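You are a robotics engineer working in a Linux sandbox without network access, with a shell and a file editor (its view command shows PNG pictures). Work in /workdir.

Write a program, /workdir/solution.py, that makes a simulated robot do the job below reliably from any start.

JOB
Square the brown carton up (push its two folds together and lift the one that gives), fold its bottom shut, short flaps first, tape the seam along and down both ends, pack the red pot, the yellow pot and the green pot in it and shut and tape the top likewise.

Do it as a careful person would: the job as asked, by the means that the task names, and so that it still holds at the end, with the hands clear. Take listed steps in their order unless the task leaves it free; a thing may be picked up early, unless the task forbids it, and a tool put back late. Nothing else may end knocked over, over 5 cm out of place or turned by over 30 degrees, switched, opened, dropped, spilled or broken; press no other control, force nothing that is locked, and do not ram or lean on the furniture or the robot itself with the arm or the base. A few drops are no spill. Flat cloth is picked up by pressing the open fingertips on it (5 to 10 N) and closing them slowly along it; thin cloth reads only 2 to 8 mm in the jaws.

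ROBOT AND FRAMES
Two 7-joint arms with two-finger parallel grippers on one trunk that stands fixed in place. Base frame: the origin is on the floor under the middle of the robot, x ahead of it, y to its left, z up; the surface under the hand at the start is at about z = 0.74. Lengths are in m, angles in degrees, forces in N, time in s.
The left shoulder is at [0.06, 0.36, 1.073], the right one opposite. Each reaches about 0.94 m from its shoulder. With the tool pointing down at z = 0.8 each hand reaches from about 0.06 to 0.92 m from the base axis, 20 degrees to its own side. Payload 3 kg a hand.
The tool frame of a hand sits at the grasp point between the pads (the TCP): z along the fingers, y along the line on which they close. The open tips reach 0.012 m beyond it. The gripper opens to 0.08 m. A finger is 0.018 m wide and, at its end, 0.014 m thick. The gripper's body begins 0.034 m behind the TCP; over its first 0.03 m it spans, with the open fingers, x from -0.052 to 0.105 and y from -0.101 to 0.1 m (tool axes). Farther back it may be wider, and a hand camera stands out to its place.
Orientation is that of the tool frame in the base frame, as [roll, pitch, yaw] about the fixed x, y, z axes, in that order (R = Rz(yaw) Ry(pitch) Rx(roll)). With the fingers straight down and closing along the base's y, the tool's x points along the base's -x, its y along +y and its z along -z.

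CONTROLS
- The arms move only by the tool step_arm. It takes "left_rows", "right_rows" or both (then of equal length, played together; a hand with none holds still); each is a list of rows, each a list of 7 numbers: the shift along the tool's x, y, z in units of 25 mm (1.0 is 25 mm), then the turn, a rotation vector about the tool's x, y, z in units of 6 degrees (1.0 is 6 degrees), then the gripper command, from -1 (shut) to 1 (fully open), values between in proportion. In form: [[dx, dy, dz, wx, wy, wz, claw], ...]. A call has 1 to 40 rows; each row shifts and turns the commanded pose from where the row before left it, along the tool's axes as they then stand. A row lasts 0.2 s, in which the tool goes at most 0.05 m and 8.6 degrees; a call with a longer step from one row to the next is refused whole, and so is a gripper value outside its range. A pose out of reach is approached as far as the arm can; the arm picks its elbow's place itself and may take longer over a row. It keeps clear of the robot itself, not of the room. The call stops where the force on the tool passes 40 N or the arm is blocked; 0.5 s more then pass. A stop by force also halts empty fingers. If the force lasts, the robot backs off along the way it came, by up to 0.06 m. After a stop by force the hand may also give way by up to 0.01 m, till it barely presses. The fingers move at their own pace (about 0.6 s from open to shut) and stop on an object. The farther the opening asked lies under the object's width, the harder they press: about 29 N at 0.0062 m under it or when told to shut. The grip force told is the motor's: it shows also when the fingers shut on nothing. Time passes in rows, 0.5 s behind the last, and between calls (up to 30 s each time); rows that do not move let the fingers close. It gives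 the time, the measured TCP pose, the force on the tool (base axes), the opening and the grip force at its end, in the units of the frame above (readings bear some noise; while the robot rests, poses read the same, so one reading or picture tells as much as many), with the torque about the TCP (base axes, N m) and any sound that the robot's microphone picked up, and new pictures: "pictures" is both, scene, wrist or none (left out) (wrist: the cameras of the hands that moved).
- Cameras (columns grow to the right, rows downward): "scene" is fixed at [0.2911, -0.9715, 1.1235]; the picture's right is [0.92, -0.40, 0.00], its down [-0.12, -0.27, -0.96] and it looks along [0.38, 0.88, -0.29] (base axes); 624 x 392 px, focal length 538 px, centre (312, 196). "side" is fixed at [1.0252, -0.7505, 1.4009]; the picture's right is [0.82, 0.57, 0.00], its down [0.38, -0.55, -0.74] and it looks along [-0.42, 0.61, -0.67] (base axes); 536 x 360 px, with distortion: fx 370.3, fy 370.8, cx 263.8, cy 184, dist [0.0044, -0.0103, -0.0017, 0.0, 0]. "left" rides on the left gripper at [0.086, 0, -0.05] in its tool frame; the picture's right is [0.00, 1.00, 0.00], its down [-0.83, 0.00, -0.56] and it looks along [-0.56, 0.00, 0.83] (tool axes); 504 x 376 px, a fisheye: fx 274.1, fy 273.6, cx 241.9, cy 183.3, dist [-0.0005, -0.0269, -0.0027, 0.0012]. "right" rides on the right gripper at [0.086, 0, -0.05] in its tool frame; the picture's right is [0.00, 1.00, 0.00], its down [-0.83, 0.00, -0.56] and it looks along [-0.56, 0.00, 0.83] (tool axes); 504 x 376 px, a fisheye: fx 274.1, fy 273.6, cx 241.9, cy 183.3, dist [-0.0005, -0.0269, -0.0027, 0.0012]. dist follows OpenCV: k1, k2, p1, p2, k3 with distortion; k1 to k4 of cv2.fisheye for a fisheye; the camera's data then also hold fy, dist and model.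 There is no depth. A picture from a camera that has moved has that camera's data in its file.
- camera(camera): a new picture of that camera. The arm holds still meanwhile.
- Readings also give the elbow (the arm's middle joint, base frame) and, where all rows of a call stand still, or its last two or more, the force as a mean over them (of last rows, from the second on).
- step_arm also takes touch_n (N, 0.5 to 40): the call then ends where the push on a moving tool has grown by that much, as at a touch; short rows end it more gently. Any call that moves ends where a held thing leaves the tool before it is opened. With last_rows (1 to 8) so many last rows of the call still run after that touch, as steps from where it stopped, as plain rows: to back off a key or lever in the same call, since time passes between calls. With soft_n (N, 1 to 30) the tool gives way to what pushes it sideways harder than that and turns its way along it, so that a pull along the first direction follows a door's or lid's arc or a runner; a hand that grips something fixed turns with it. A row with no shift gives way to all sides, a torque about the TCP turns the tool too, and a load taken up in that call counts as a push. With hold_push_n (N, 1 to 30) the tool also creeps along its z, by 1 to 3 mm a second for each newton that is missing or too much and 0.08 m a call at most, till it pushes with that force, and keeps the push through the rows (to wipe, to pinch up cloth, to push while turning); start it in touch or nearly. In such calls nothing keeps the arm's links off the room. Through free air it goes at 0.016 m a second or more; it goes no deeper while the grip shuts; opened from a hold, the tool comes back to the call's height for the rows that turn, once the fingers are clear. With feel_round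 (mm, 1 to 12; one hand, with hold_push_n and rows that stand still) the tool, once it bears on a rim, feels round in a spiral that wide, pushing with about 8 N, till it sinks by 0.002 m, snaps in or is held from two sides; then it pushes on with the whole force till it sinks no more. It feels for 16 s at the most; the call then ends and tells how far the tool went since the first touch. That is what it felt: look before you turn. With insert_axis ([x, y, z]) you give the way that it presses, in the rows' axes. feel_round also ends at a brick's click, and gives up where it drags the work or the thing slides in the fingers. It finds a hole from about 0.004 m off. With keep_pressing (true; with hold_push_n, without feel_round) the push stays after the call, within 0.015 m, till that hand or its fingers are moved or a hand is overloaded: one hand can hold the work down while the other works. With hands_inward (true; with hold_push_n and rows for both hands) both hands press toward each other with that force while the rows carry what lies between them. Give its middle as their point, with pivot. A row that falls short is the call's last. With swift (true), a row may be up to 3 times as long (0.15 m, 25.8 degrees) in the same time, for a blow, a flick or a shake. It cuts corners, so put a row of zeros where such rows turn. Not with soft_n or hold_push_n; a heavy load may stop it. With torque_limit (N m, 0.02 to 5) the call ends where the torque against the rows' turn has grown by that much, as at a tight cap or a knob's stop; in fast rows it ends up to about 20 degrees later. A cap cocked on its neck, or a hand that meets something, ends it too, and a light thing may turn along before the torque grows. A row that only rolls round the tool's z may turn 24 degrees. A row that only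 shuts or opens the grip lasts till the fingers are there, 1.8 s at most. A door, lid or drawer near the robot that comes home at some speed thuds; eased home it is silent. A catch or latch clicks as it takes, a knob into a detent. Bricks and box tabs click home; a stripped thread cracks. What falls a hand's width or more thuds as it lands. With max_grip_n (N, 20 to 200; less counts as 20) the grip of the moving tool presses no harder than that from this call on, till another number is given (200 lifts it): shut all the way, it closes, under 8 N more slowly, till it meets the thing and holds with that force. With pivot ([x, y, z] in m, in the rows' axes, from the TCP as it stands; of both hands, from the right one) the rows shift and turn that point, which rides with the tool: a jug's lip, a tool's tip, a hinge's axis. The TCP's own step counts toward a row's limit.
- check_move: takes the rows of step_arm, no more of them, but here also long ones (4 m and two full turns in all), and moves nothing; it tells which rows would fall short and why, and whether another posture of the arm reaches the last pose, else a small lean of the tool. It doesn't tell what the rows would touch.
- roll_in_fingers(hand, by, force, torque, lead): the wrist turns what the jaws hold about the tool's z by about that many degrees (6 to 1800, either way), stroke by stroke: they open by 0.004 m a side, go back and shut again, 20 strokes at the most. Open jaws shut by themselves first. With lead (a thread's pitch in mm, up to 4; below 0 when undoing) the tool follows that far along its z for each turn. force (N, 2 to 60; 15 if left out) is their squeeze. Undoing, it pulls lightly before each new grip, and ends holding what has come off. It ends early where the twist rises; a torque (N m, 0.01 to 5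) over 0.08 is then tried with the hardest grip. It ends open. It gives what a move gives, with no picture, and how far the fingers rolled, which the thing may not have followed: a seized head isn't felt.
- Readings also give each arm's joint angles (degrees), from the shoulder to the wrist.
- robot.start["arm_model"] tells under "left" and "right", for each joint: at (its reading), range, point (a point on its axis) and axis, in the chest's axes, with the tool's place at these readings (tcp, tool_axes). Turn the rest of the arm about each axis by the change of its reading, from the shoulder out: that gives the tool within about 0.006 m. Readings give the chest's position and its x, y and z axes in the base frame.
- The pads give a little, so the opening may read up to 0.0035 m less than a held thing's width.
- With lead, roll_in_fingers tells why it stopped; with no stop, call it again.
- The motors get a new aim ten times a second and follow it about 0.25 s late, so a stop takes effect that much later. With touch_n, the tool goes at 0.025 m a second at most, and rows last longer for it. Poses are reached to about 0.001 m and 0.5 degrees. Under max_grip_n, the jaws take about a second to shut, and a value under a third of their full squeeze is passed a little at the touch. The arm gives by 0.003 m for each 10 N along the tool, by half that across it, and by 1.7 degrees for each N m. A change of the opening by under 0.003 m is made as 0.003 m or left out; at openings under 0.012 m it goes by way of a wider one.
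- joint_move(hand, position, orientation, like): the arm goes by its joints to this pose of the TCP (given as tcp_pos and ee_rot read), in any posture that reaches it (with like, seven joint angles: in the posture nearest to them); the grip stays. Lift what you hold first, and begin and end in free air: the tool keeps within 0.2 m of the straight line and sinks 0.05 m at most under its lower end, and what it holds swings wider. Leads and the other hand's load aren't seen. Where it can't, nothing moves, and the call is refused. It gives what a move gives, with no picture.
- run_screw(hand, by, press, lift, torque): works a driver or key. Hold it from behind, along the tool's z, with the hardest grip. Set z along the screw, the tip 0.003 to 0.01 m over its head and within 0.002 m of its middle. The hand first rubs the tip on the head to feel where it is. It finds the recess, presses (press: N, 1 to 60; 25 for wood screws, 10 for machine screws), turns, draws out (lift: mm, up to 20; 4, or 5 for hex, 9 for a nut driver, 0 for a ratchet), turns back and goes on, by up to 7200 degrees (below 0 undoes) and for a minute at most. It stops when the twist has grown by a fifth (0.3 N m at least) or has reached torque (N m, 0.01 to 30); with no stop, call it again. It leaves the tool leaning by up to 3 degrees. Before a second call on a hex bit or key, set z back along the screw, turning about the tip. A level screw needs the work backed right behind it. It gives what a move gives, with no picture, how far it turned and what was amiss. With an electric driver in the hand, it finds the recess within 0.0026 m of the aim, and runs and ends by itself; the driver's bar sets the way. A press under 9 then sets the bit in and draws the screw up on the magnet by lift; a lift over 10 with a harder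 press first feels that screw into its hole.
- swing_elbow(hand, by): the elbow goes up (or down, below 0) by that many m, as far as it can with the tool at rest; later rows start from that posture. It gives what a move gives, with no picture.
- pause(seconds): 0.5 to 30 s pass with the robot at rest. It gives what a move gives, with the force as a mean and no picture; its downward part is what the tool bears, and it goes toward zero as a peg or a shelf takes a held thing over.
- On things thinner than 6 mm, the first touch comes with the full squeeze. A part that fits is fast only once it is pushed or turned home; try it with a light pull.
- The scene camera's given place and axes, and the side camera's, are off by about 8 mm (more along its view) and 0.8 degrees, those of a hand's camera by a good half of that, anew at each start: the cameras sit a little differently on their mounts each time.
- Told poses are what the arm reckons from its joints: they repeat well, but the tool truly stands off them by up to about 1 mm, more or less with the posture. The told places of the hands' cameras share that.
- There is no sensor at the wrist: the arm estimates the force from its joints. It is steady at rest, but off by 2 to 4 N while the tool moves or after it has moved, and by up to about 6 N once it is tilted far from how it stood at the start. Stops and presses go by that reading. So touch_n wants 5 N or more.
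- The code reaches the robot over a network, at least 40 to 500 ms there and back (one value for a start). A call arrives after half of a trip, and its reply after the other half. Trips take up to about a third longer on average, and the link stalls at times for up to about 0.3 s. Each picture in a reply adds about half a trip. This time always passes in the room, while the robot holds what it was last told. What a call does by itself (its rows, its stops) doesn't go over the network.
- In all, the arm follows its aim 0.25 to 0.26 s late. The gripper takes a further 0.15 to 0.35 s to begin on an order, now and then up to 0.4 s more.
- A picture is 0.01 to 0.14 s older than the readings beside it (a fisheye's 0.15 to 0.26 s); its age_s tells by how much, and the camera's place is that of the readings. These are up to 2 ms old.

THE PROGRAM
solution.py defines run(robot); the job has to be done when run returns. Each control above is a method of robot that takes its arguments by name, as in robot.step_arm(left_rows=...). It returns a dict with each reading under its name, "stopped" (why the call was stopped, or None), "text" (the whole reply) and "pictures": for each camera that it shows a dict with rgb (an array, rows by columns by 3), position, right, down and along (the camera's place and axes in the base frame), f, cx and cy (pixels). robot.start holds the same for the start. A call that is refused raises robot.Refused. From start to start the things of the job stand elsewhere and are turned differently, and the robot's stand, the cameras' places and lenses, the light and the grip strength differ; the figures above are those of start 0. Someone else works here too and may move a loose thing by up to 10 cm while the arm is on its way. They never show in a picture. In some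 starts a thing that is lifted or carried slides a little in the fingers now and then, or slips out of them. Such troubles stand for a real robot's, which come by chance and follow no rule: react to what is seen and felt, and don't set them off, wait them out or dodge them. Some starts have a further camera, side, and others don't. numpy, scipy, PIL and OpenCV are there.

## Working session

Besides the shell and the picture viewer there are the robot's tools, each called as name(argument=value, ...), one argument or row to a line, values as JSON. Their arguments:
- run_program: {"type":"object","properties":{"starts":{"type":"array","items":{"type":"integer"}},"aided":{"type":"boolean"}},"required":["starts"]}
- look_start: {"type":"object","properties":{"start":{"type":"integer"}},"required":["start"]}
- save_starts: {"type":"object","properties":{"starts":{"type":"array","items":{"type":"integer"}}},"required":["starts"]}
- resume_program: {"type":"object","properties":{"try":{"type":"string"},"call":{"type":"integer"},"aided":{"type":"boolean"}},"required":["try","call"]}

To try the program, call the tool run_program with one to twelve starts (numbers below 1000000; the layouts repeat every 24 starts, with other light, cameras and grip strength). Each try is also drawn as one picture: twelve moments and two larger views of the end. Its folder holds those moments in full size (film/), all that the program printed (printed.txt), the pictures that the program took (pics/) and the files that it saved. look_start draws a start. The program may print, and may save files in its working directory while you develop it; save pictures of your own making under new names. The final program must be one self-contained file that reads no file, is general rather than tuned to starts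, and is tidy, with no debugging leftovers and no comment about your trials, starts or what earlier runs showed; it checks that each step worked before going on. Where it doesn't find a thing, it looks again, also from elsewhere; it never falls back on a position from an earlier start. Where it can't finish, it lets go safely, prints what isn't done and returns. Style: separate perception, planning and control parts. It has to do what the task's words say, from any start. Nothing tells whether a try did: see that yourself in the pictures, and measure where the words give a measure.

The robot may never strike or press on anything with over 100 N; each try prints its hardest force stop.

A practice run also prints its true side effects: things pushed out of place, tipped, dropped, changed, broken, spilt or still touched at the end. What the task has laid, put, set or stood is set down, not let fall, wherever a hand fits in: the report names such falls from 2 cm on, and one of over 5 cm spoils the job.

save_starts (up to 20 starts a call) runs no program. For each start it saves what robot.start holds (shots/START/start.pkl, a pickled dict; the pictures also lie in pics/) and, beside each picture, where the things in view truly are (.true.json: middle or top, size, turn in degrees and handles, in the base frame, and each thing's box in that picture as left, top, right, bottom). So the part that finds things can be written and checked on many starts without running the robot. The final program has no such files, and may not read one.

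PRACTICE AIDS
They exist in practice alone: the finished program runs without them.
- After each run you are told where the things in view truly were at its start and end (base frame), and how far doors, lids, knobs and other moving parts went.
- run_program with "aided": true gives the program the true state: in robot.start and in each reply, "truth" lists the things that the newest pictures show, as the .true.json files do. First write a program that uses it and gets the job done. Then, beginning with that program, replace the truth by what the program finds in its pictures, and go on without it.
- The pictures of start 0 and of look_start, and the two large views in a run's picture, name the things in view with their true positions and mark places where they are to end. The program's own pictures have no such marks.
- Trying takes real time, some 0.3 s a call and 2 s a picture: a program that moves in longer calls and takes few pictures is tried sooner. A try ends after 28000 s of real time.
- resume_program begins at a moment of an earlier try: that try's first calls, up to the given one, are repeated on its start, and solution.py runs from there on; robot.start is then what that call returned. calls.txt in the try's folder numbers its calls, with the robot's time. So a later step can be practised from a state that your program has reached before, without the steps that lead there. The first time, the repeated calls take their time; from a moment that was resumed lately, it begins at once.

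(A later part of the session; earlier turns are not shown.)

```bash
cd /workdir && sed -n 361,700p src/3_planning.py; cat src/4_control.py
```

```text
                yield from sorted(pairs, key=lambda pair: apart(pair[1].point(), pots[pair[0]].point()))
    raise Failure("there is no free place to put the pots aside")


# ======================================================================================
# Planning: tool paths. A manoeuvre is {phase: {hand: [poses]}}, in the order of its phases.
# ======================================================================================

def joined(manoeuvre, phases=None):
    """Each hand's poses over the phases; a hand that rests in one keeps its pose."""
    phases = [manoeuvre[name] for name in phases or manoeuvre]
    ways = {hand: [] for hand in HANDS if any(hand in phase for phase in phases)}
    for phase in phases:
        length = len(next(iter(phase.values())))
        for hand, way in ways.items():
            way += phase.get(hand) or (way[-1:] or next(p[hand] for p in phases if hand in p)[:1]) * length
    return ways


def mirrored(pose_of, steps, left=1):
    """The same steps for both hands, each on its own side (1 or -1)."""
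    return {hand: [pose_of(side, *step) for step in steps] for hand, side in zip(HANDS, (left, -left))}


def camera_pose(target, azimuth, tilt, distance, opening=OPEN):
    """The tool pose that looks at the target from that side, `tilt` off the vertical."""
    back = heading(azimuth) * sind(tilt) + Z * cosd(tilt)
    axes = leaning(heading(azimuth), tilt - 30)
    return Pose(target + distance * back - axes @ vec(0.086, 0, -0.05), axes, opening)


def overview(forward=0.0):
    """Poses from which the two hand cameras see the whole table."""
    return {"left": [Pose(vec(0.42 + forward, 0.14, 1.16), DOWN, OPEN)],
            "right": [Pose(vec(0.42 + forward, -0.38, 1.16), DOWN, OPEN)]}


def views_of(target, azimuth, tilt, distance):
    """Camera poses for that view, then for ones less and less like it."""
    for aside, steeper in itertools.product((0, 15, -15, 30, -30, 50, -50), (0, 10)):
        yield camera_pose(target, azimuth + aside, tilt - steeper, distance)


def stand_off(place):
    """Where the hands wait, with the work place in view of both."""
    middle = place.point(z=TABLE + 0.1)
    return {"left": [camera_pose(middle, 125, 36, 0.44)], "right": [camera_pose(middle, -125, 36, 0.44)]}


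def drag(flat, goal):
    """Flat fingertips on the carton's middle slide it over the table."""
    def press(tube, height):
        return tips_at(tube.point(0.09, z=TABLE + 0.0119 + height), leaning(-tube.left, 0), OPEN)

    phases = {"over": [press(flat, 0.11)], "near": [press(flat, 0.01)], "press": [press(flat, -0.002)],
              "slide": [press(goal, -0.002)], "off": [press(goal, 0.11)]}
    return {name: {"right": way} for name, way in phases.items()}


def square_up(flat):
    """The folds are pushed together and the right one lifted; then it is bent well past square."""
    way = flat.ahead
    fold, hinge = flat.point(-LENGTH / 2, z=TABLE + CARD), flat.point(LENGTH / 2, z=TABLE + CARD)

    def brace(lean, push, up=0.0):
        axes = leaning(-way, lean)
        tip = fold + (push - 0.0058 * sind(lean)) * way + (0.018 * sind(lean) - 0.0015 + up) * Z
        return tips_at(tip + 0.009 * axes[:, 0], axes, 0.05)

    def lift(angle, push, up=0.0):
        edge = hinge + WIDTH * (way * cosd(angle) + Z * max(0, sind(angle) - 0.035))
        return tips_at(edge + (0.009 - push) * way + (up - 0.0015) * Z, leaning(way, 0), 0.05)

    def straddle(angle, push, down=0.0):
        axes = frame(-Z * cosd(15) - way * sind(15), -flat.left)
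        ridge = hinge + WIDTH * (way * cosd(angle) + Z * sind(angle)) + CARD * Z
        depth = OPEN * sind(15)
        out = CARD * sind(angle) - depth * math.tan(math.radians(min(15, 90 - angle)))
        return tips_at(ridge - (depth + down) * Z + (out - push) * way + OPEN / 2 * axes[:, 1], axes, OPEN)

    first = [(2, 0), (2, 0.015), (6, 0.015), (12, 0.014), (20, 0.008), (30, 0.005), (45, 0.004), (55, 0.003)]
    second = [(17, 0, 0.002, -0.004), (30, 0, 0.003, -0.002), (40, 5, 0.003, 0), (50, 12, 0.003, 0),
              (60, 20, 0.003, 0.001), (70, 20, 0.002, 0.003), (82, 20, 0.002, 0.006)]
    return {
        "over": {"left": [brace(0, -0.012, 0.1)], "right": [lift(2, -0.012, 0.1)]},
        "beside": {"left": [brace(0, -0.012, 0.02), brace(0, -0.012)],
                   "right": [lift(2, -0.012, 0.02), lift(2, -0.012)]},
        "lift": {"left": [brace(0, push) for _, push in first], "right": [lift(*step) for step in first]},
        "ease": {"right": [lift(45, 0), lift(30, 0), lift(15, 0), lift(15, -0.02), lift(15, -0.02, 0.05)]},
        "straddle": {"right": [straddle(17, -0.015, -0.04), straddle(17, -0.015, -0.004)]},
        "raise": {"left": [brace(lean, push) for _, lean, push, _ in second],
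                  "right": [straddle(angle, push, down) for angle, _, push, down in second]},
        "release": {"left": [brace(20, -0.01, 0.002), brace(20, -0.03, 0.02)]},
        "aside": {"left": [brace(0, -0.06, 0.06), brace(0, -0.06, 0.1), brace(0, -0.14, 0.22)]},
        "bend": {"right": [straddle(angle, 0.001, 0.005) for angle in range(90, 141, 10)]},
        "back": {"right": [straddle(angle, 0, 0.002) for angle in range(130, 69, -10)] + [straddle(60, -0.02, -0.04)]},
        "off": {"right": [straddle(60, -0.02, -0.12)]},
    }


def stand_up(tube, place):
    """The upper bottom flap is pinched, and the tube swung on end and set at the work place."""
    forward, reach = tube.left, HEIGHT + 2 * FLAP - 0.018
    pinch = tube.point(WIDTH * cosd(tube.skew), 0.018 - HEIGHT / 2 - FLAP, TABLE + 1.5 * CARD + WIDTH * sind(tube.skew))
    level = frame(forward, tube.ahead)
    end = place.point(-WIDTH / 2 * cosd(tube.skew), -WIDTH / 2, TABLE + reach - 0.001)
    swing = [Pose(at_height(pinch + (end - pinch) * (1 - cosd(tilt)), TABLE + 0.022 + reach * sind(tilt) + WIDTH * cosd(tilt)),
                  frame(forward * cosd(tilt) - Z * sind(tilt), tube.ahead), 0) for tilt in range(0, 91, 10)]
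    upright = leaning(-place.ahead, 0)
    return {
        "over": {"right": [Pose(pinch - 0.08 * forward + 0.12 * Z, frame(forward - 0.6 * Z, tube.ahead), 0.05)]},
        "reach": {"right": [Pose(pinch - 0.06 * forward, level, 0.05), Pose(pinch, level, 0.05)]},
        "swing": {"right": swing + [Pose(end + 0.02 * Z, upright, 0)]},
        "set": {"right": [Pose(end, upright, 0)]},
        "off": {"right": [Pose(end + 0.02 * Z, upright, 0.03), Pose(end + 0.1 * Z, upright, 0.03)]},
    }


def fold_short_flaps(box):
    """One finger of each hand bends a short flap down into the box, so that it stays level."""
    def push(side, inward, height, opening):
        tip = box.point(side * (LENGTH / 2 + 0.0155 - inward + opening / 2), z=box.rim - SHORT_DROP + height + 0.0019)
        return tips_at(tip, leaning(-side * box.left, 12), opening)

    phases = {
        "over": [(-0.018, 0.13, 0.02)],
        "beside": [(-0.018, 0.05, 0.02)],
        "fold": [(0, 0.05, 0.03), (0.01, 0.048, 0.045), (0.02, 0.044, 0.06), (0.03, 0.035, OPEN),
                 (0.034, 0.02, OPEN), (0.034, 0.002, OPEN)],
        "bend": [(0.034, -0.037, OPEN), (0.026, -0.037, OPEN)],
        "off": [(0.034, -0.035, OPEN), (0.034, 0.03, OPEN), (0.02, 0.13, OPEN)],
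    }
    return {name: mirrored(push, steps, left=-1) for name, steps in phases.items()}


def flap_axes(box, side, angle):
    """A long flap's hinge, the way to its free edge and its outer normal."""
    out = side * box.left
    return (box.point(z=box.rim) + (WIDTH + CARD) / 2 * out,
            Z * cosd(angle) - out * sind(angle), out * cosd(angle) + Z * sind(angle))


def fold_long_flaps(box):
    """Both hands crease the long flaps down onto the short ones."""
    def push(side, angle, lean=35, along=0.055, off=0.0, up=0.0):
        hinge, way, normal = flap_axes(box, side, angle)
        axes = leaning(side * box.left, lean)
        if angle < 0:
            tip = hinge + FLAP * way + CARD / 2 * normal + (0.0095 + off) * side * box.left - 0.023 * Z
        else:
            tip = hinge + along * way + (0.002 + off) * normal + 0.009 * axes[:, 0] * np.clip(8 * axes[:, 0] @ normal, -1, 1)
        return tips_at(tip + up * Z, axes, 0.05)

    first = min(*box.long_flaps, -1)
    phases = {
        "over": [(first, 0, 0.055, 0.015, 0.08)],
        "beside": [(first, 0, 0.055, 0.015)],
        "fold": [(angle, 0) for angle in np.linspace(first, -1, 5)] + [
            (0, 0), (10, 5), (20, 20), (30,), (45,), (60,), (75, 35, 0.05), (90, 35, 0.05)],
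        "off": [(75, 35, 0.05), (60,), (45,), (30,), (15,), (15, 35, 0.11, 0.02)],
    }
    return {name: mirrored(push, steps) for name, steps in phases.items()}


def spread_long_flaps(box):
    """Both hands bend the long flaps outward, so that a hand fits between them."""
    def push(side, angle, along=0.055, off=0.0):
        hinge, way, normal = flap_axes(box, side, -angle)
        axes = leaning(side * box.left, 10)
        tip = hinge + along * way - (CARD / 2 + off) * normal - 0.009 * axes[:, 0] * np.clip(8 * axes[:, 0] @ normal, -1, 1)
        return tips_at(tip, axes, 0.05)

    phases = {
        "over": [(20, 0.17)],
        "inside": [(0, 0.11, 0.015), (0, 0.055, 0.015)],
        "bend": [(angle,) for angle in range(0, 106, 15)],
        "off": [(90,), (75,), (60,), (45,), (30,), (30, 0.2)],
    }
    return {name: mirrored(push, steps) for name, steps in phases.items()}


def turn_over(box):
    """The box is clamped between the fingertips; the right hand turns it about the left one."""
    def pivot(z, squeeze):
        axes = frame(-box.left * cosd(8) - Z * sind(8), Z)
        return tips_at(box.point(0, WIDTH / 2 + CARD + 0.00125 - squeeze, z - 0.009), axes, 0)

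    def crank(z, squeeze, angle):
        side, tilt = turn(box.left, angle) @ -Z, 8 * cosd(angle)
        axes = frame(box.left * cosd(tilt) + side * sind(tilt), side)
        return tips_at(box.point(0, squeeze - WIDTH / 2 - CARD - 0.009 * abs(sind(tilt)), z), axes, OPEN)

    grasp = box.rim - 0.062
    high, low = grasp + 0.06, TABLE + 0.0635
    phases = {
        "over": [(grasp + 0.12, -0.05, 0)],
        "beside": [(grasp, -0.02, 0)],
        "clamp": [(grasp, 0.008, 0)],
        "lift": [(high, 0.008, 0)],
        "turn": [(high, 0.008, angle) for angle in range(15, 181, 15)],
        "set": [(low, 0.008, 180)],
        "off": [(low, -0.02, 180), (low + 0.16, -0.05, 180)],
    }
    return {name: {"left": [pivot(*step[:2]) for step in steps], "right": [crank(*step) for step in steps]}
            for name, steps in phases.items()}


def handle_gun(gun):
    """The right hand comes down on the gun's handle; "set" is the same with the gun in it."""
    grip = Pose(gun.point(GUN_GRIP, z=GUN_MIDDLE), leaning(-gun.ahead, 0), 0.06)
    phases = {"over": [shifted(grip, 0.12 * Z)], "grip": [shifted(grip, 0.04 * Z), grip],
              "lift": [shifted(grip, 0.2 * Z, 0)], "lower": [shifted(grip, 0.015 * Z, 0)],
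              "set": [shifted(grip, 0 * Z, 0)], "off": [shifted(grip, 0.12 * Z)]}
    return {name: {"right": way} for name, way in phases.items()}


ROLLER_IN_HAND = vec(GUN_GRIP - ROLLER[0], -0.034, 0)


def roller_at(box, along, up, tilt):
    """The pose with the gun's roller there, from the middle of the lid; tilt 0 hangs it upright."""
    ahead = -Z * cosd(tilt) - box.ahead * sind(tilt)
    axes = frame(box.left, -ahead)
    return Pose(box.point(along, z=box.rim + CARD / 2 + up) - axes @ ROLLER_IN_HAND, axes, 0)


def hold_flaps(box):
    """The left fingers press both long flaps down at the near end."""
    def press(up, aside=0.0):
        return Pose(box.point(-0.08, aside, box.rim + up), leaning(-box.ahead, 0), 0.07)
    return {"over": {"left": [press(0.12)]}, "near": {"left": [press(0.06)]}, "press": {"left": [press(0.004)]},
            "off": {"left": [press(0.044), press(0.124, 0.15)]}}


def hold_box(box):
    """The left fingers press on the lid beside the seam."""
    def press(up, aside=0.0):
        return tips_at(box.point(0.02, 0.058 + aside, box.rim + 0.0067 + up), leaning(box.left, 35), OPEN)
    return {"over": {"left": [press(0.1, 0.08)]}, "near": {"left": [press(0.015)]}, "press": {"left": [press(-0.01)]},
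            "off": {"left": [press(0.09, 0.1)]}}


def lay_tape(box, far=0.0, top=0.0, near=0.0):
    """The gun rolls up the far end, along the seam and down the near end, where it cuts.

    `far`, `top` and `near` tell how much farther out than expected the roller met each face.
    """
    touch, tail = LENGTH / 2 + 0.0155, -0.05

    def at_far(out, up, tilt=0):
        return roller_at(box, touch + far + out, up + top, tilt)

    def at_near(out, up, tilt=-60):
        return roller_at(box, -touch - near - out, up + top, tilt)

    def cut(tilt):
        return at_near(max(0, 0.023 * cosd(tilt) + 0.014 * sind(tilt) - 0.012) - 0.005, tail, tilt)

    phases = {
        "over": [shifted(at_far(0.025, 0.04), -0.06 * box.left)],
        "ready": [at_far(0.02, 0.01), at_far(0.015, tail)],
        "far": [at_far(-0.009, tail)],
        "rise": [at_far(-0.009, -0.002), at_far(-0.011, 0.008), at_far(-0.016, 0.017),
                 at_far(-0.0275, 0.017, -5), at_far(-0.0305, 0.006, -10)],
        "begin": [roller_at(box, 0.05, 0.006 + top, -10)],
        "seam": [roller_at(box, -0.05, 0.006 + top, -10), at_near(-0.0225, 0.006, -15)],
        "round": [at_near(-0.0215, 0.015, -20), at_near(-0.0055, 0.015), at_near(0.0055, 0.008), at_near(0.006, -0.012)],
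        "near": [at_near(-0.005, -0.014)],
        "down": [at_near(-0.005, tail)],
        "cut": [cut(-45), cut(-35)],
        "off": [at_near(0.035, tail, -35), at_near(0.035, 0.07, -25)],
    }
    return {name: {"right": way} for name, way in phases.items()}


def take_pot(pot, axes, grip_height, lift, hand):
    """A pot is gripped from above and lifted."""
    grip = Pose(pot.point(z=TABLE + grip_height), axes, 0.074)
    phases = {"over": [shifted(grip, 0.085 * Z)], "grip": [shifted(grip, 0.04 * Z), grip],
              "lift": [shifted(grip, lift * Z, 0)]}
    return {name: {hand: way} for name, way in phases.items()}


def put_pot(foot, axes, grip_height, lift, hand):
    """The pot in the hand is set with its foot there, coming from `lift` above the table."""
    rest = Pose(foot + grip_height * Z, axes, 0)
    high = TABLE + lift - foot[2]
    phases = {"carry": [shifted(rest, high * Z)], "lower": [shifted(rest, 0.01 * Z)], "set": [rest],
              "off": [shifted(rest, 0.002 * Z, 0.068), shifted(rest, max(high, 0.085) * Z, 0.068)]}
    return {name: {hand: way} for name, way in phases.items()}


GRIP_YAWS = (180, 210, 150, 240, 120, 270, 90, 300, 60, 330, 30, 0)


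def parking_moves(scene, colour, spot):
    """Ways to take a pot to the spot, the plainest first. It is kept low where the way is free."""
    line = np.linspace(scene.pots[colour].point(z=TABLE + 0.035), spot.point(z=TABLE + 0.035), 20)
    others = Obstacles([solid for name, other in scene.pots.items() if name != colour for solid in pot_solids(other)])
    lift = 0.017 if others.gap(np.c_[line, np.full(20, POT_RADIUS)]) > 0.03 else 0.047

    def move(hand, lean, yaw, more, pot):
        return {**take_pot(pot, leaning(heading(yaw), lean), 0.027, lift, hand),
                **put_pot(spot.point(), leaning(heading(yaw + more), lean), 0.027, lift, hand)}

    for (hand, lean), yaw, more in itertools.product(
            [("left", 0), ("left", -20), ("right", 0), ("right", -20), ("left", -38), ("right", -38)], GRIP_YAWS, (0, 45, -45)):
        yield functools.partial(move, hand, lean, yaw, more)


# The pots stand in a zigzag across the middle of the box, out of the short flaps' swing. The hand
# nearly fills the box, so it leans to get there: (along, left, side of the camera, lean away from it).
PACKING = [(-0.0205, 0.046, 1, 31), (-0.0205, -0.046, -1, 31), (0.0205, 0.0, -1, 15)]
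PACKING_GRIP, PACKING_LIFT, PACKING_TILT = 0.035, 0.185, 13


def fetching_moves(box, number):
    """Ways to take a pot with the lean that it needs in the box, the plainest first."""
    _, _, side, lean = PACKING[number]
    for turned in (0, -30, 30, -60, 60, -90, 90, -120, 120, -150, 150, 180):
        axes = leaning(heading(box.yaw + 90 * side + turned), -lean)
        yield functools.partial(take_pot, axes=axes, grip_height=PACKING_GRIP, lift=PACKING_LIFT, hand="left")


def packing_move(box, number):
    """The pot goes in upright between the short flaps, and tilts its foot out to its place."""
    along, left, side, lean = PACKING[number]

    def held(height, share, opening=0.0):
        tilt = turn(box.left, -math.copysign(PACKING_TILT * share, along))
        foot = box.point(along * share, left * (0.75 + 0.25 * share), TABLE + height + POT_RADIUS * sind(PACKING_TILT))
        return Pose(foot + PACKING_GRIP * tilt[:, 2], tilt @ leaning(side * box.left, -lean), opening)

    phases = {"carry": [held(PACKING_LIFT, 0)], "lower": [held(0.09, 0), held(0.052, 1), held(0.016, 1)],
              "set": [held(0.0045, 1)],
              "off": [held(height, share, 0.076) for height, share in ((0.0045, 1), (0.052, 1), (0.09, 0), (PACKING_LIFT, 0))]}
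    return {name: {"left": way} for name, way in phases.items()}


# ======================================================================================
# Control
# ======================================================================================

class Body:
    """Sends poses to the robot. Its rows act on the commanded pose, so that is kept here."""

    def __init__(self, robot):
        self.robot = robot
        self.readings = dict(robot.start)
        self.sounds = []
        self.aim = {hand: self.pose(hand, self.opening(hand)) for hand in HANDS}

    def pose(self, hand, opening):
        axes = Rotation.from_euler("xyz", self.readings[hand + "_ee_rot"], degrees=True).as_matrix()
        return Pose(vec(*self.readings[hand + "_tcp_pos"]), axes, opening)

    def opening(self, hand):
        return self.readings[hand + "_opening"]

    def postures(self):
        return {hand: vec(*self.readings[hand + "_joint angles"]) for hand in HANDS}

    def lag(self, hand, offset=np.zeros(3)):
        """By how much a point that rides with the tool is held back from its aim."""
        aim, real = self.aim[hand], self.pose(hand, 0)
        return aim.point - real.point + (aim.axes - real.axes) @ offset

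    def call(self, name, **arguments):
        try:
            reply = getattr(self.robot, name)(**arguments)
        except self.robot.Refused as refusal:
            raise Failure(f"the robot refused a move: {refusal}") from None
        self.readings.update(reply)
        self.sounds.append(str(reply.get("heard", "")))
        trouble = reply.get("stopped") or next((key for key in reply if "out of reach" in key), None)
        if trouble:
            self.aim = {hand: self.pose(hand, self.aim[hand].opening) for hand in HANDS}
            raise Failure(f"a move was cut short: {trouble}")
        return reply

    def row(self, start, goal):
        shift = start.axes.T @ (goal.point - start.point) / 0.025
        twist = np.degrees(rotvec(start.axes.T @ goal.axes)) / 6
        return [*map(float, shift), *map(float, twist), float(np.clip(goal.opening / 0.04 - 1, -1, 1))]

    def move(self, ways, step=0.03, turn_step=8.0, rest=1, **options):
        """Follows the ways by so many metres and degrees a row, then rests for some rows."""
        paths = subdivide(self.aim, ways, step, turn_step)
        paths = {hand: [self.aim[hand], *path, *path[-1:] * rest] for hand, path in paths.items()}
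        for first in range(0, len(next(iter(paths.values()))) - 1, 40):
            parts = {hand: path[first:first + 41] for hand, path in paths.items()}
            self.aim.update({hand: part[-1] for hand, part in parts.items()})
            self.call("step_arm", **{hand + "_rows": [self.row(*pair) for pair in zip(part, part[1:])]
                                     for hand, part in parts.items()}, **options)

    def creep(self, ways):
        """Follows ways that should be free; a touch ends the move."""
        self.move(ways, 0.01, touch_n=10)

    def grip(self, hand, opening):
        self.move({hand: [shifted(self.aim[hand], 0, opening)]}, rest=4)

    def swing(self, hand, pose, posture):
        """Goes to the pose by the joints; the grip stays."""
        before, self.aim[hand] = self.aim[hand], pose._replace(opening=self.aim[hand].opening)
        try:
            self.call("joint_move", hand=hand, position=pose.point.tolist(), orientation=euler(pose.axes), like=posture.tolist())
        except Failure:
            if apart(self.pose(hand, 0).point, before.point) < 0.003:
                self.aim[hand] = before
            raise

    def picture(self, hand):
        return self.call("camera", camera=hand)["pictures"][hand]
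```

```bash
cd /workdir && cat src/5_job.py
```

```text
# ======================================================================================
# The job
# ======================================================================================

class Job:
    """The steps of the job. Each looks first, acts, and raises Failure unless it worked."""

    def __init__(self, robot):
        self.body = Body(robot)
        self.planner = Planner(robot.start)
        self.mounts = {hand: np.zeros(6) for hand in HANDS}
        self.scene = self.place = None
        self.gun_home = None            # where the gun lay, while the right hand has it
        self.carried = None             # hand, colour and way back of the pot that is held
        self.packed = []

    # ---- getting about ----

    def enter(self, ways, touched=(), load=(), apart_till=None):
        """Brings the hands to the first poses of the ways, in postures that can follow them."""
        score, tracks = self.planner.postures(ways, self.body.postures(), self.scene, touched, load, apart_till)
        if score < -0.1:
            raise Failure("the arms cannot reach it")
        waiting = list(ways)
        while waiting:
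            routes = ((hand, self.planner.route(hand, self.body.postures(), tracks[hand][0], self.scene, load))
                      for hand in waiting)
            hand, route = next(((hand, route) for hand, route in routes if route), (None, None))
            if not route:
                raise Failure("the arms find no free way")
            for posture in route[:-1]:
                self.body.swing(hand, Pose(*self.planner.arms[hand].chain(posture)[:2], 0), posture)
            self.body.swing(hand, ways[hand][0], route[-1])
            waiting.remove(hand)
        self.body.move({hand: way[:1] for hand, way in ways.items()})

    def stand_off(self, *hands):
        ways = {hand: way for hand, way in stand_off(self.place).items() if hand in (hands or HANDS)
                and np.linalg.norm(way[0].point - self.body.aim[hand].point) > 0.001}
        if ways:
            self.enter(ways)

    def best_of(self, makers, name, good=0.4):
        """Of these makers of a manoeuvre on a pot, the first that is easy, else the best."""
        best, best_score = None, -0.05
        around = obstacles(self.scene, but=[name, "table"])
        for make in makers:
            ways = joined(make(self.scene.pots[name]))
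            if all(self.planner.hand_gap(way, around) > 0.003 for way in ways.values()):
                score, _ = self.planner.postures(ways, self.body.postures(), self.scene, [name])
                if score > best_score:
                    best, best_score = make, score
                if score > good:
                    break
        return best

    # ---- looking ----

    def view(self, hand):
        return View(self.body.picture(hand), self.mounts[hand])

    def view_from(self, hand, poses):
        """A view from the first of the poses that the hand gets to easily, if there is one."""
        for pose in poses:
            if self.planner.postures({hand: [pose]}, self.body.postures(), self.scene)[0] > 0.5:
                self.enter({hand: [pose]})
                return [self.view(hand)]
        return []

    def search_views(self, near):
        """More and more views of the table: from the hands' waiting places, from afar, from close by."""
        self.stand_off()
        views = [self.view(hand) for hand in HANDS]
        yield views
        self.enter(overview(0.05))
        views = views + [self.view(hand) for hand in HANDS]
        yield views
        for hand, azimuth in (("left", 100), ("right", -100), ("left", 180)):
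            self.stand_off()
            views = views + self.view_from(hand, views_of(near.point(), azimuth, 25, 0.4))
            yield views

    def look_for(self, what, find, near):
        for views in self.search_views(near):
            found = find(views)
            if found:
                return found
        raise Failure(f"the {what} is not to be seen")

    def see_carton(self, *guesses):
        self.scene.carton = self.look_for(
            "carton", lambda views: find_carton(views, guesses or [self.scene.carton], self.scene.room), self.scene.carton)
        return self.scene.carton

    def see_pot(self, colour):
        self.scene.pots[colour] = self.look_for(
            colour + " pot", lambda views: find_pot(views, colour, self.scene), self.scene.pots.get(colour, self.place))

    def see_gun(self):
        self.scene.gun = self.look_for("tape gun", lambda views: find_gun(views, self.scene.room), self.scene.gun or self.place)

    def check_carton(self):
        views = [self.view(hand) for hand in HANDS if hand == "left" or not self.gun_home]
        if overlap(views, self.scene.carton.solids(), ["card", "orange"], self.scene.room) < 0.85:
            raise Failure("the carton has moved")

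    def approach_carton(self, make):
        """Brings the hands through a manoeuvre's first two phases, which end close by the carton."""
        plan = make(self.scene.carton)
        self.enter(joined(plan), ["carton"])
        self.check_carton()
        self.body.creep(list(plan.values())[1])
        self.check_carton()
        return plan

    def grasp_pot(self, colour, make):
        """Looks at the pot from right above it, then grips and lifts it. Gives the plan and the hand."""
        ways = joined(make(self.scene.pots[colour]))
        hand, = ways
        self.enter(ways, [colour])
        pot = find_pot([self.view(hand)], colour, self.scene)
        if pot is None or apart(pot.point(), self.scene.pots[colour].point()) > 0.006:
            raise Failure(f"the {colour} pot has moved")
        plan = make(pot)
        self.body.creep(plan["grip"])
        self.body.grip(hand, 0)
        self.carried = hand, colour, plan["grip"][hand][-1]
        self.check_pot_held()
        del self.scene.pots[colour]
        self.view(hand)
        self.body.move(plan["lift"], 0.025)
        self.view(hand)
        self.check_pot_held()
        return plan, hand

    def holds_pot(self):
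        return self.carried and 0.047 < self.body.opening(self.carried[0]) < 0.059

    def check_pot_held(self):
        if not self.holds_pot():
            raise Failure(f"the {self.carried[1]} pot is not in the hand")

    def set_pot_down(self, plan):
        hand = self.carried[0]
        self.view(hand)
        self.body.move(plan["lower"], 0.015)
        self.check_pot_held()
        self.body.move(plan["set"], 0.004)
        self.body.grip(hand, 0.068)
        self.carried = None
        self.body.move(plan["off"], 0.02)

    # ---- recovering ----

    def back_off(self, hand):
        """Takes a hand up and away from what it may touch."""
        pose = self.body.aim[hand]
        holding = self.gun_home and hand == "right" or self.carried and self.carried[0] == hand
        if obstacles(self.scene).gap(hand_balls(*pose, GUN_BALLS if holding else ())) > 0.05:
            return
        if not holding:
            pose = shifted(pose, 0, max(pose.opening, min(self.body.opening(hand) + 0.02, OPEN)))
            self.body.grip(hand, pose.opening)
        level = pose.axes[2, 2] > -0.5 and not holding
        back = shifted(pose, -0.045 * pose.axes[:, 2] * level + 0.01 * Z)
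        self.body.move({hand: [back, shifted(back, np.clip(1.03 - back.point[2], 0.04, 0.2) * Z)]}, 0.015)

    def let_go(self):
        """Puts back what the hands hold and takes them clear."""
        self.carried = self.holds_pot() and self.carried
        self.gun_home = self.holds_gun() and self.gun_home
        for hand in HANDS:
            with contextlib.suppress(Failure):
                self.back_off(hand)
        if self.gun_home:
            self.put_gun_back()
        if self.carried:
            hand, colour, grip = self.carried
            height = grip.point[2] - TABLE
            plan = put_pot(at_height(grip.point, TABLE), grip.axes, height, 0.085, hand)
            self.enter(joined(plan), [colour], POT_BALLS)
            self.set_pot_down(plan)

    def look_round(self):
        """Finds all the loose things anew."""
        self.see_carton()
        self.see_gun()
        for colour in POTS:
            if colour not in self.packed:
                self.see_pot(colour)

    def attempt(self, step, tries=4):
        for number in range(tries):
            try:
                if number and self.place:
                    self.look_round()
                return step()
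            except Failure as failure:
                print(f"{failure}.".capitalize())
                if self.scene:
                    self.let_go()
                if number == tries - 1:
                    raise

    # ---- the steps ----

    def survey(self):
        """Finds the room and the things, and learns the cameras' mounts from views all round."""
        views = []
        for forward in (0.0, 0.08, -0.08):
            self.body.move(overview(forward), 0.04)
            views += [self.view(hand) for hand in HANDS]
            room = find_room(views)
            self.scene = Scene(room, find_carton(views, [Tube(room.edge + 0.2, (room.left + room.right) / 2 + 0.1, -90)],
                                                 room, 0.28, 60, 0.75), find_gun(views, room))
            if self.scene.carton and self.scene.gun:
                break
        else:
            raise Failure("the flat carton or the tape gun is not to be seen")
        self.place = work_place(self.scene)
        for hand, side, ahead in (("left", 1, -0.15), ("right", -1, 0.28)):
            target = self.scene.carton.point(ahead)
            target[0] = min(target[0], 0.7)
            toward = yaw_of(self.planner.arms[hand].pivots[0] - target)
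            for aside, tilt, distance in ((-75, 30, 0.38), (75, 34, 0.34), (0, 22, 0.3)):
                views += self.view_from(hand, views_of(target, toward + side * aside, tilt, distance))
            self.stand_off(hand)
        self.scene, _ = calibrate(views, self.scene, list(self.mounts.values()))
        self.scene.room = find_room(views)
        self.scene.pots = {colour: pot for colour in POTS if (pot := find_pot(views, colour, self.scene))}
        self.scene, agreement = calibrate(views, self.scene, list(self.mounts.values()))
        if agreement < 0.88:
            raise Failure("the pictures do not agree with each other")
        self.place = work_place(self.scene)

    def clear_pots(self):
        """Puts aside the pots that stand where the carton is to be worked on."""
        space = WorkSpace(opening_place(self.scene, self.place), self.place)
        for _ in range(8):
            for colour in POTS:
                self.see_pot(colour)
            make = None
            for colour, spot in itertools.islice(parkings(self.scene, space), 8):
                make = self.best_of(parking_moves(self.scene, colour, spot), colour) or False
                if make:
                    break
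            if make is None:
                return
            if not make:
                raise Failure("the pots cannot be put aside")
            plan, _ = self.grasp_pot(colour, make)
            self.body.move(plan["carry"], 0.025)
            self.set_pot_down(plan)
            self.scene.pots[colour] = spot
        raise Failure("the pots stay in the way")

    def place_flat(self):
        """Slides the flat carton to where both hands have room at its folds."""
        for _ in range(5):
            flat, goal = self.see_carton(), opening_place(self.scene, self.place)
            if apart(flat.point(), goal.point()) < 0.012 and abs(flat.yaw - goal.yaw) < 4:
                return
            plan = self.approach_carton(lambda carton: drag(carton, goal))
            self.body.move(plan["press"], 0.004)
            self.body.move(plan["slide"], 0.01, 3)
            self.body.move(plan["off"])
            self.scene.carton = goal
        raise Failure("the flat carton does not slide into place")

    def square_up(self):
        plan = self.approach_carton(square_up)
        self.body.move(plan["lift"], 0.005)
        self.body.move(plan["ease"], 0.012, rest=0)
        self.body.move(plan["straddle"])
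        self.body.move(plan["raise"], 0.008, 3)
        self.body.move(plan["release"], 0.005, rest=0)
        self.body.move(plan["aside"], rest=0)
        self.body.move(plan["bend"], 0.008, 3)
        self.body.move(plan["back"], 0.008, rest=0)
        self.body.move(plan["off"])
        self.scene.carton = replace(self.scene.carton, skew=75)
        if self.see_carton(*(replace(self.scene.carton, skew=skew) for skew in (75, 45, 15))).skew < 62:
            raise Failure("the carton did not open")

    def stand_up(self):
        self.stand_off("left")
        plan = self.approach_carton(lambda tube: stand_up(tube, self.place))
        self.body.grip("right", 0)
        self.body.move(plan["swing"], 0.03, 6, rest=0)
        self.body.move(plan["set"], 0.008)
        self.body.grip("right", 0.03)
        self.body.move(plan["off"])
        self.scene.carton = replace(self.place, skew=self.scene.carton.skew)
        self.see_carton()

    def fold_short_flaps(self):
        plan = self.approach_carton(fold_short_flaps)
        self.body.move(plan["fold"], 0.007)
        self.body.move(plan["bend"], 0.007)
        self.body.move(plan["off"], 0.015)
        self.scene.carton = replace(self.scene.carton, skew=88, short_flaps=(92, 92))
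        if min(self.see_carton().short_flaps) < 70:
            raise Failure("a short flap sprang back")

    def fold_long_flaps(self):
        plan = self.approach_carton(fold_long_flaps)
        self.body.move(plan["fold"], 0.008, 4)
        self.body.move(plan["off"], 0.02)
        self.scene.carton = replace(self.scene.carton, skew=90, long_flaps=(45, 45))
        if min(self.see_carton().long_flaps) < 30:
            raise Failure("a long flap sprang back")

    def take_gun(self):
        plan = handle_gun(self.scene.gun)
        self.enter(joined(plan, ["over", "grip", "lift"]), ["gun"])
        gun = find_gun([self.view("right")], self.scene.room)
        if gun is None or apart(gun.point(), self.scene.gun.point()) > 0.01 or abs(wrap(gun.yaw - self.scene.gun.yaw)) > 5:
            raise Failure("the tape gun has moved")
        plan = handle_gun(gun)
        self.body.creep(plan["grip"])
        self.body.grip("right", 0)
        self.check_gun_held()
        self.view("right")
        self.gun_home, self.scene.gun = gun, None
        self.body.move(plan["lift"])
        self.view("right")
        self.check_gun_held()

    def holds_gun(self):
        return 0.018 < self.body.opening("right") < 0.03

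    def check_gun_held(self):
        if not self.holds_gun():
            raise Failure("the tape gun is not in the hand")

    def put_gun_back(self):
        plan = handle_gun(self.gun_home)
        self.enter(joined(plan, ["lift", "lower", "set", "off"]), load=GUN_BALLS)
        self.view("right")
        self.body.move(plan["lower"], rest=0)
        self.body.move(plan["set"], 0.005)
        self.body.grip("right", 0.06)
        self.scene.gun, self.gun_home = self.gun_home, None
        self.body.move(plan["off"])

    def tape(self):
        self.take_gun()
        hold = self.approach_carton(hold_flaps)
        self.body.move(hold["press"], 0.008)
        box = self.scene.carton = replace(self.scene.carton, long_flaps=(90, 90))
        plan = lay_tape(box)
        self.enter(joined(plan), ["carton"], GUN_BALLS, apart_till=12)
        self.view("right"); self.view("left")
        self.body.move(plan["ready"], 0.02)
        self.body.move(plan["far"], 0.004)
        self.body.move(joined(plan, ["rise", "begin"]), 0.005)
        self.body.move(hold["off"], rest=0)
        hold = hold_box(box)
        self.body.move(plan["seam"], 0.015)
        self.enter(joined(hold), ["carton"])
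        self.body.move(hold["near"], rest=0)
        self.body.move(hold["press"], 0.005)
        self.body.move(joined(plan, ["round", "near"]), 0.005, 6)
        self.body.move(plan["down"], 0.005)
        self.body.move(plan["cut"], 0.004, 3)
        self.body.move(plan["off"], 0.012)
        self.body.move(hold["off"])
        self.put_gun_back()
        self.see_carton()

    def turn_over(self):
        plan = self.approach_carton(turn_over)
        self.body.move(plan["clamp"], 0.005)
        self.body.move(plan["lift"], 0.015)
        self.body.move(plan["turn"], 0.015, 6)
        self.body.move(plan["set"], 0.01)
        self.body.move(plan["off"], 0.015)
        box = self.scene.carton
        self.scene.carton = Box(box.x, box.y, box.yaw, closed_below=True)
        self.see_carton()

    def spread_long_flaps(self):
        plan = self.approach_carton(spread_long_flaps)
        self.body.move(plan["bend"], 0.01)
        self.body.move(plan["off"], 0.02)
        self.scene.carton = replace(self.scene.carton, long_flaps=(-53, -53))
        if max(self.see_carton().long_flaps) > -42:
            raise Failure("a long flap does not stay open")

    def pack(self, colour):
        self.see_pot(colour)
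        make = self.best_of(fetching_moves(self.scene.carton, len(self.packed)), colour)
        if not make:
            raise Failure(f"the {colour} pot cannot be reached")
        _, hand = self.grasp_pot(colour, make)
        plan = packing_move(self.scene.carton, len(self.packed))
        self.enter(joined(plan), ["carton"], POT_BALLS)
        self.check_pot_held()
        self.set_pot_down(plan)
        self.view(hand)
        self.packed.append(colour)

    def steps(self):
        def shutting(end):
            return [(f"fold the short {end} flaps", self.fold_short_flaps),
                    (f"fold the long {end} flaps", self.fold_long_flaps), (f"tape the {end}", self.tape)]
        return [("find the things", self.survey), ("put the pots aside", self.clear_pots),
                ("lay the carton ready", self.place_flat), ("square the carton up", self.square_up),
                ("stand it on end", self.stand_up), *shutting("bottom"), ("turn it over", self.turn_over),
                ("open its top", self.spread_long_flaps),
                *[(f"pack the {colour} pot", functools.partial(self.pack, colour)) for colour in POTS],
                *shutting("top")]
```

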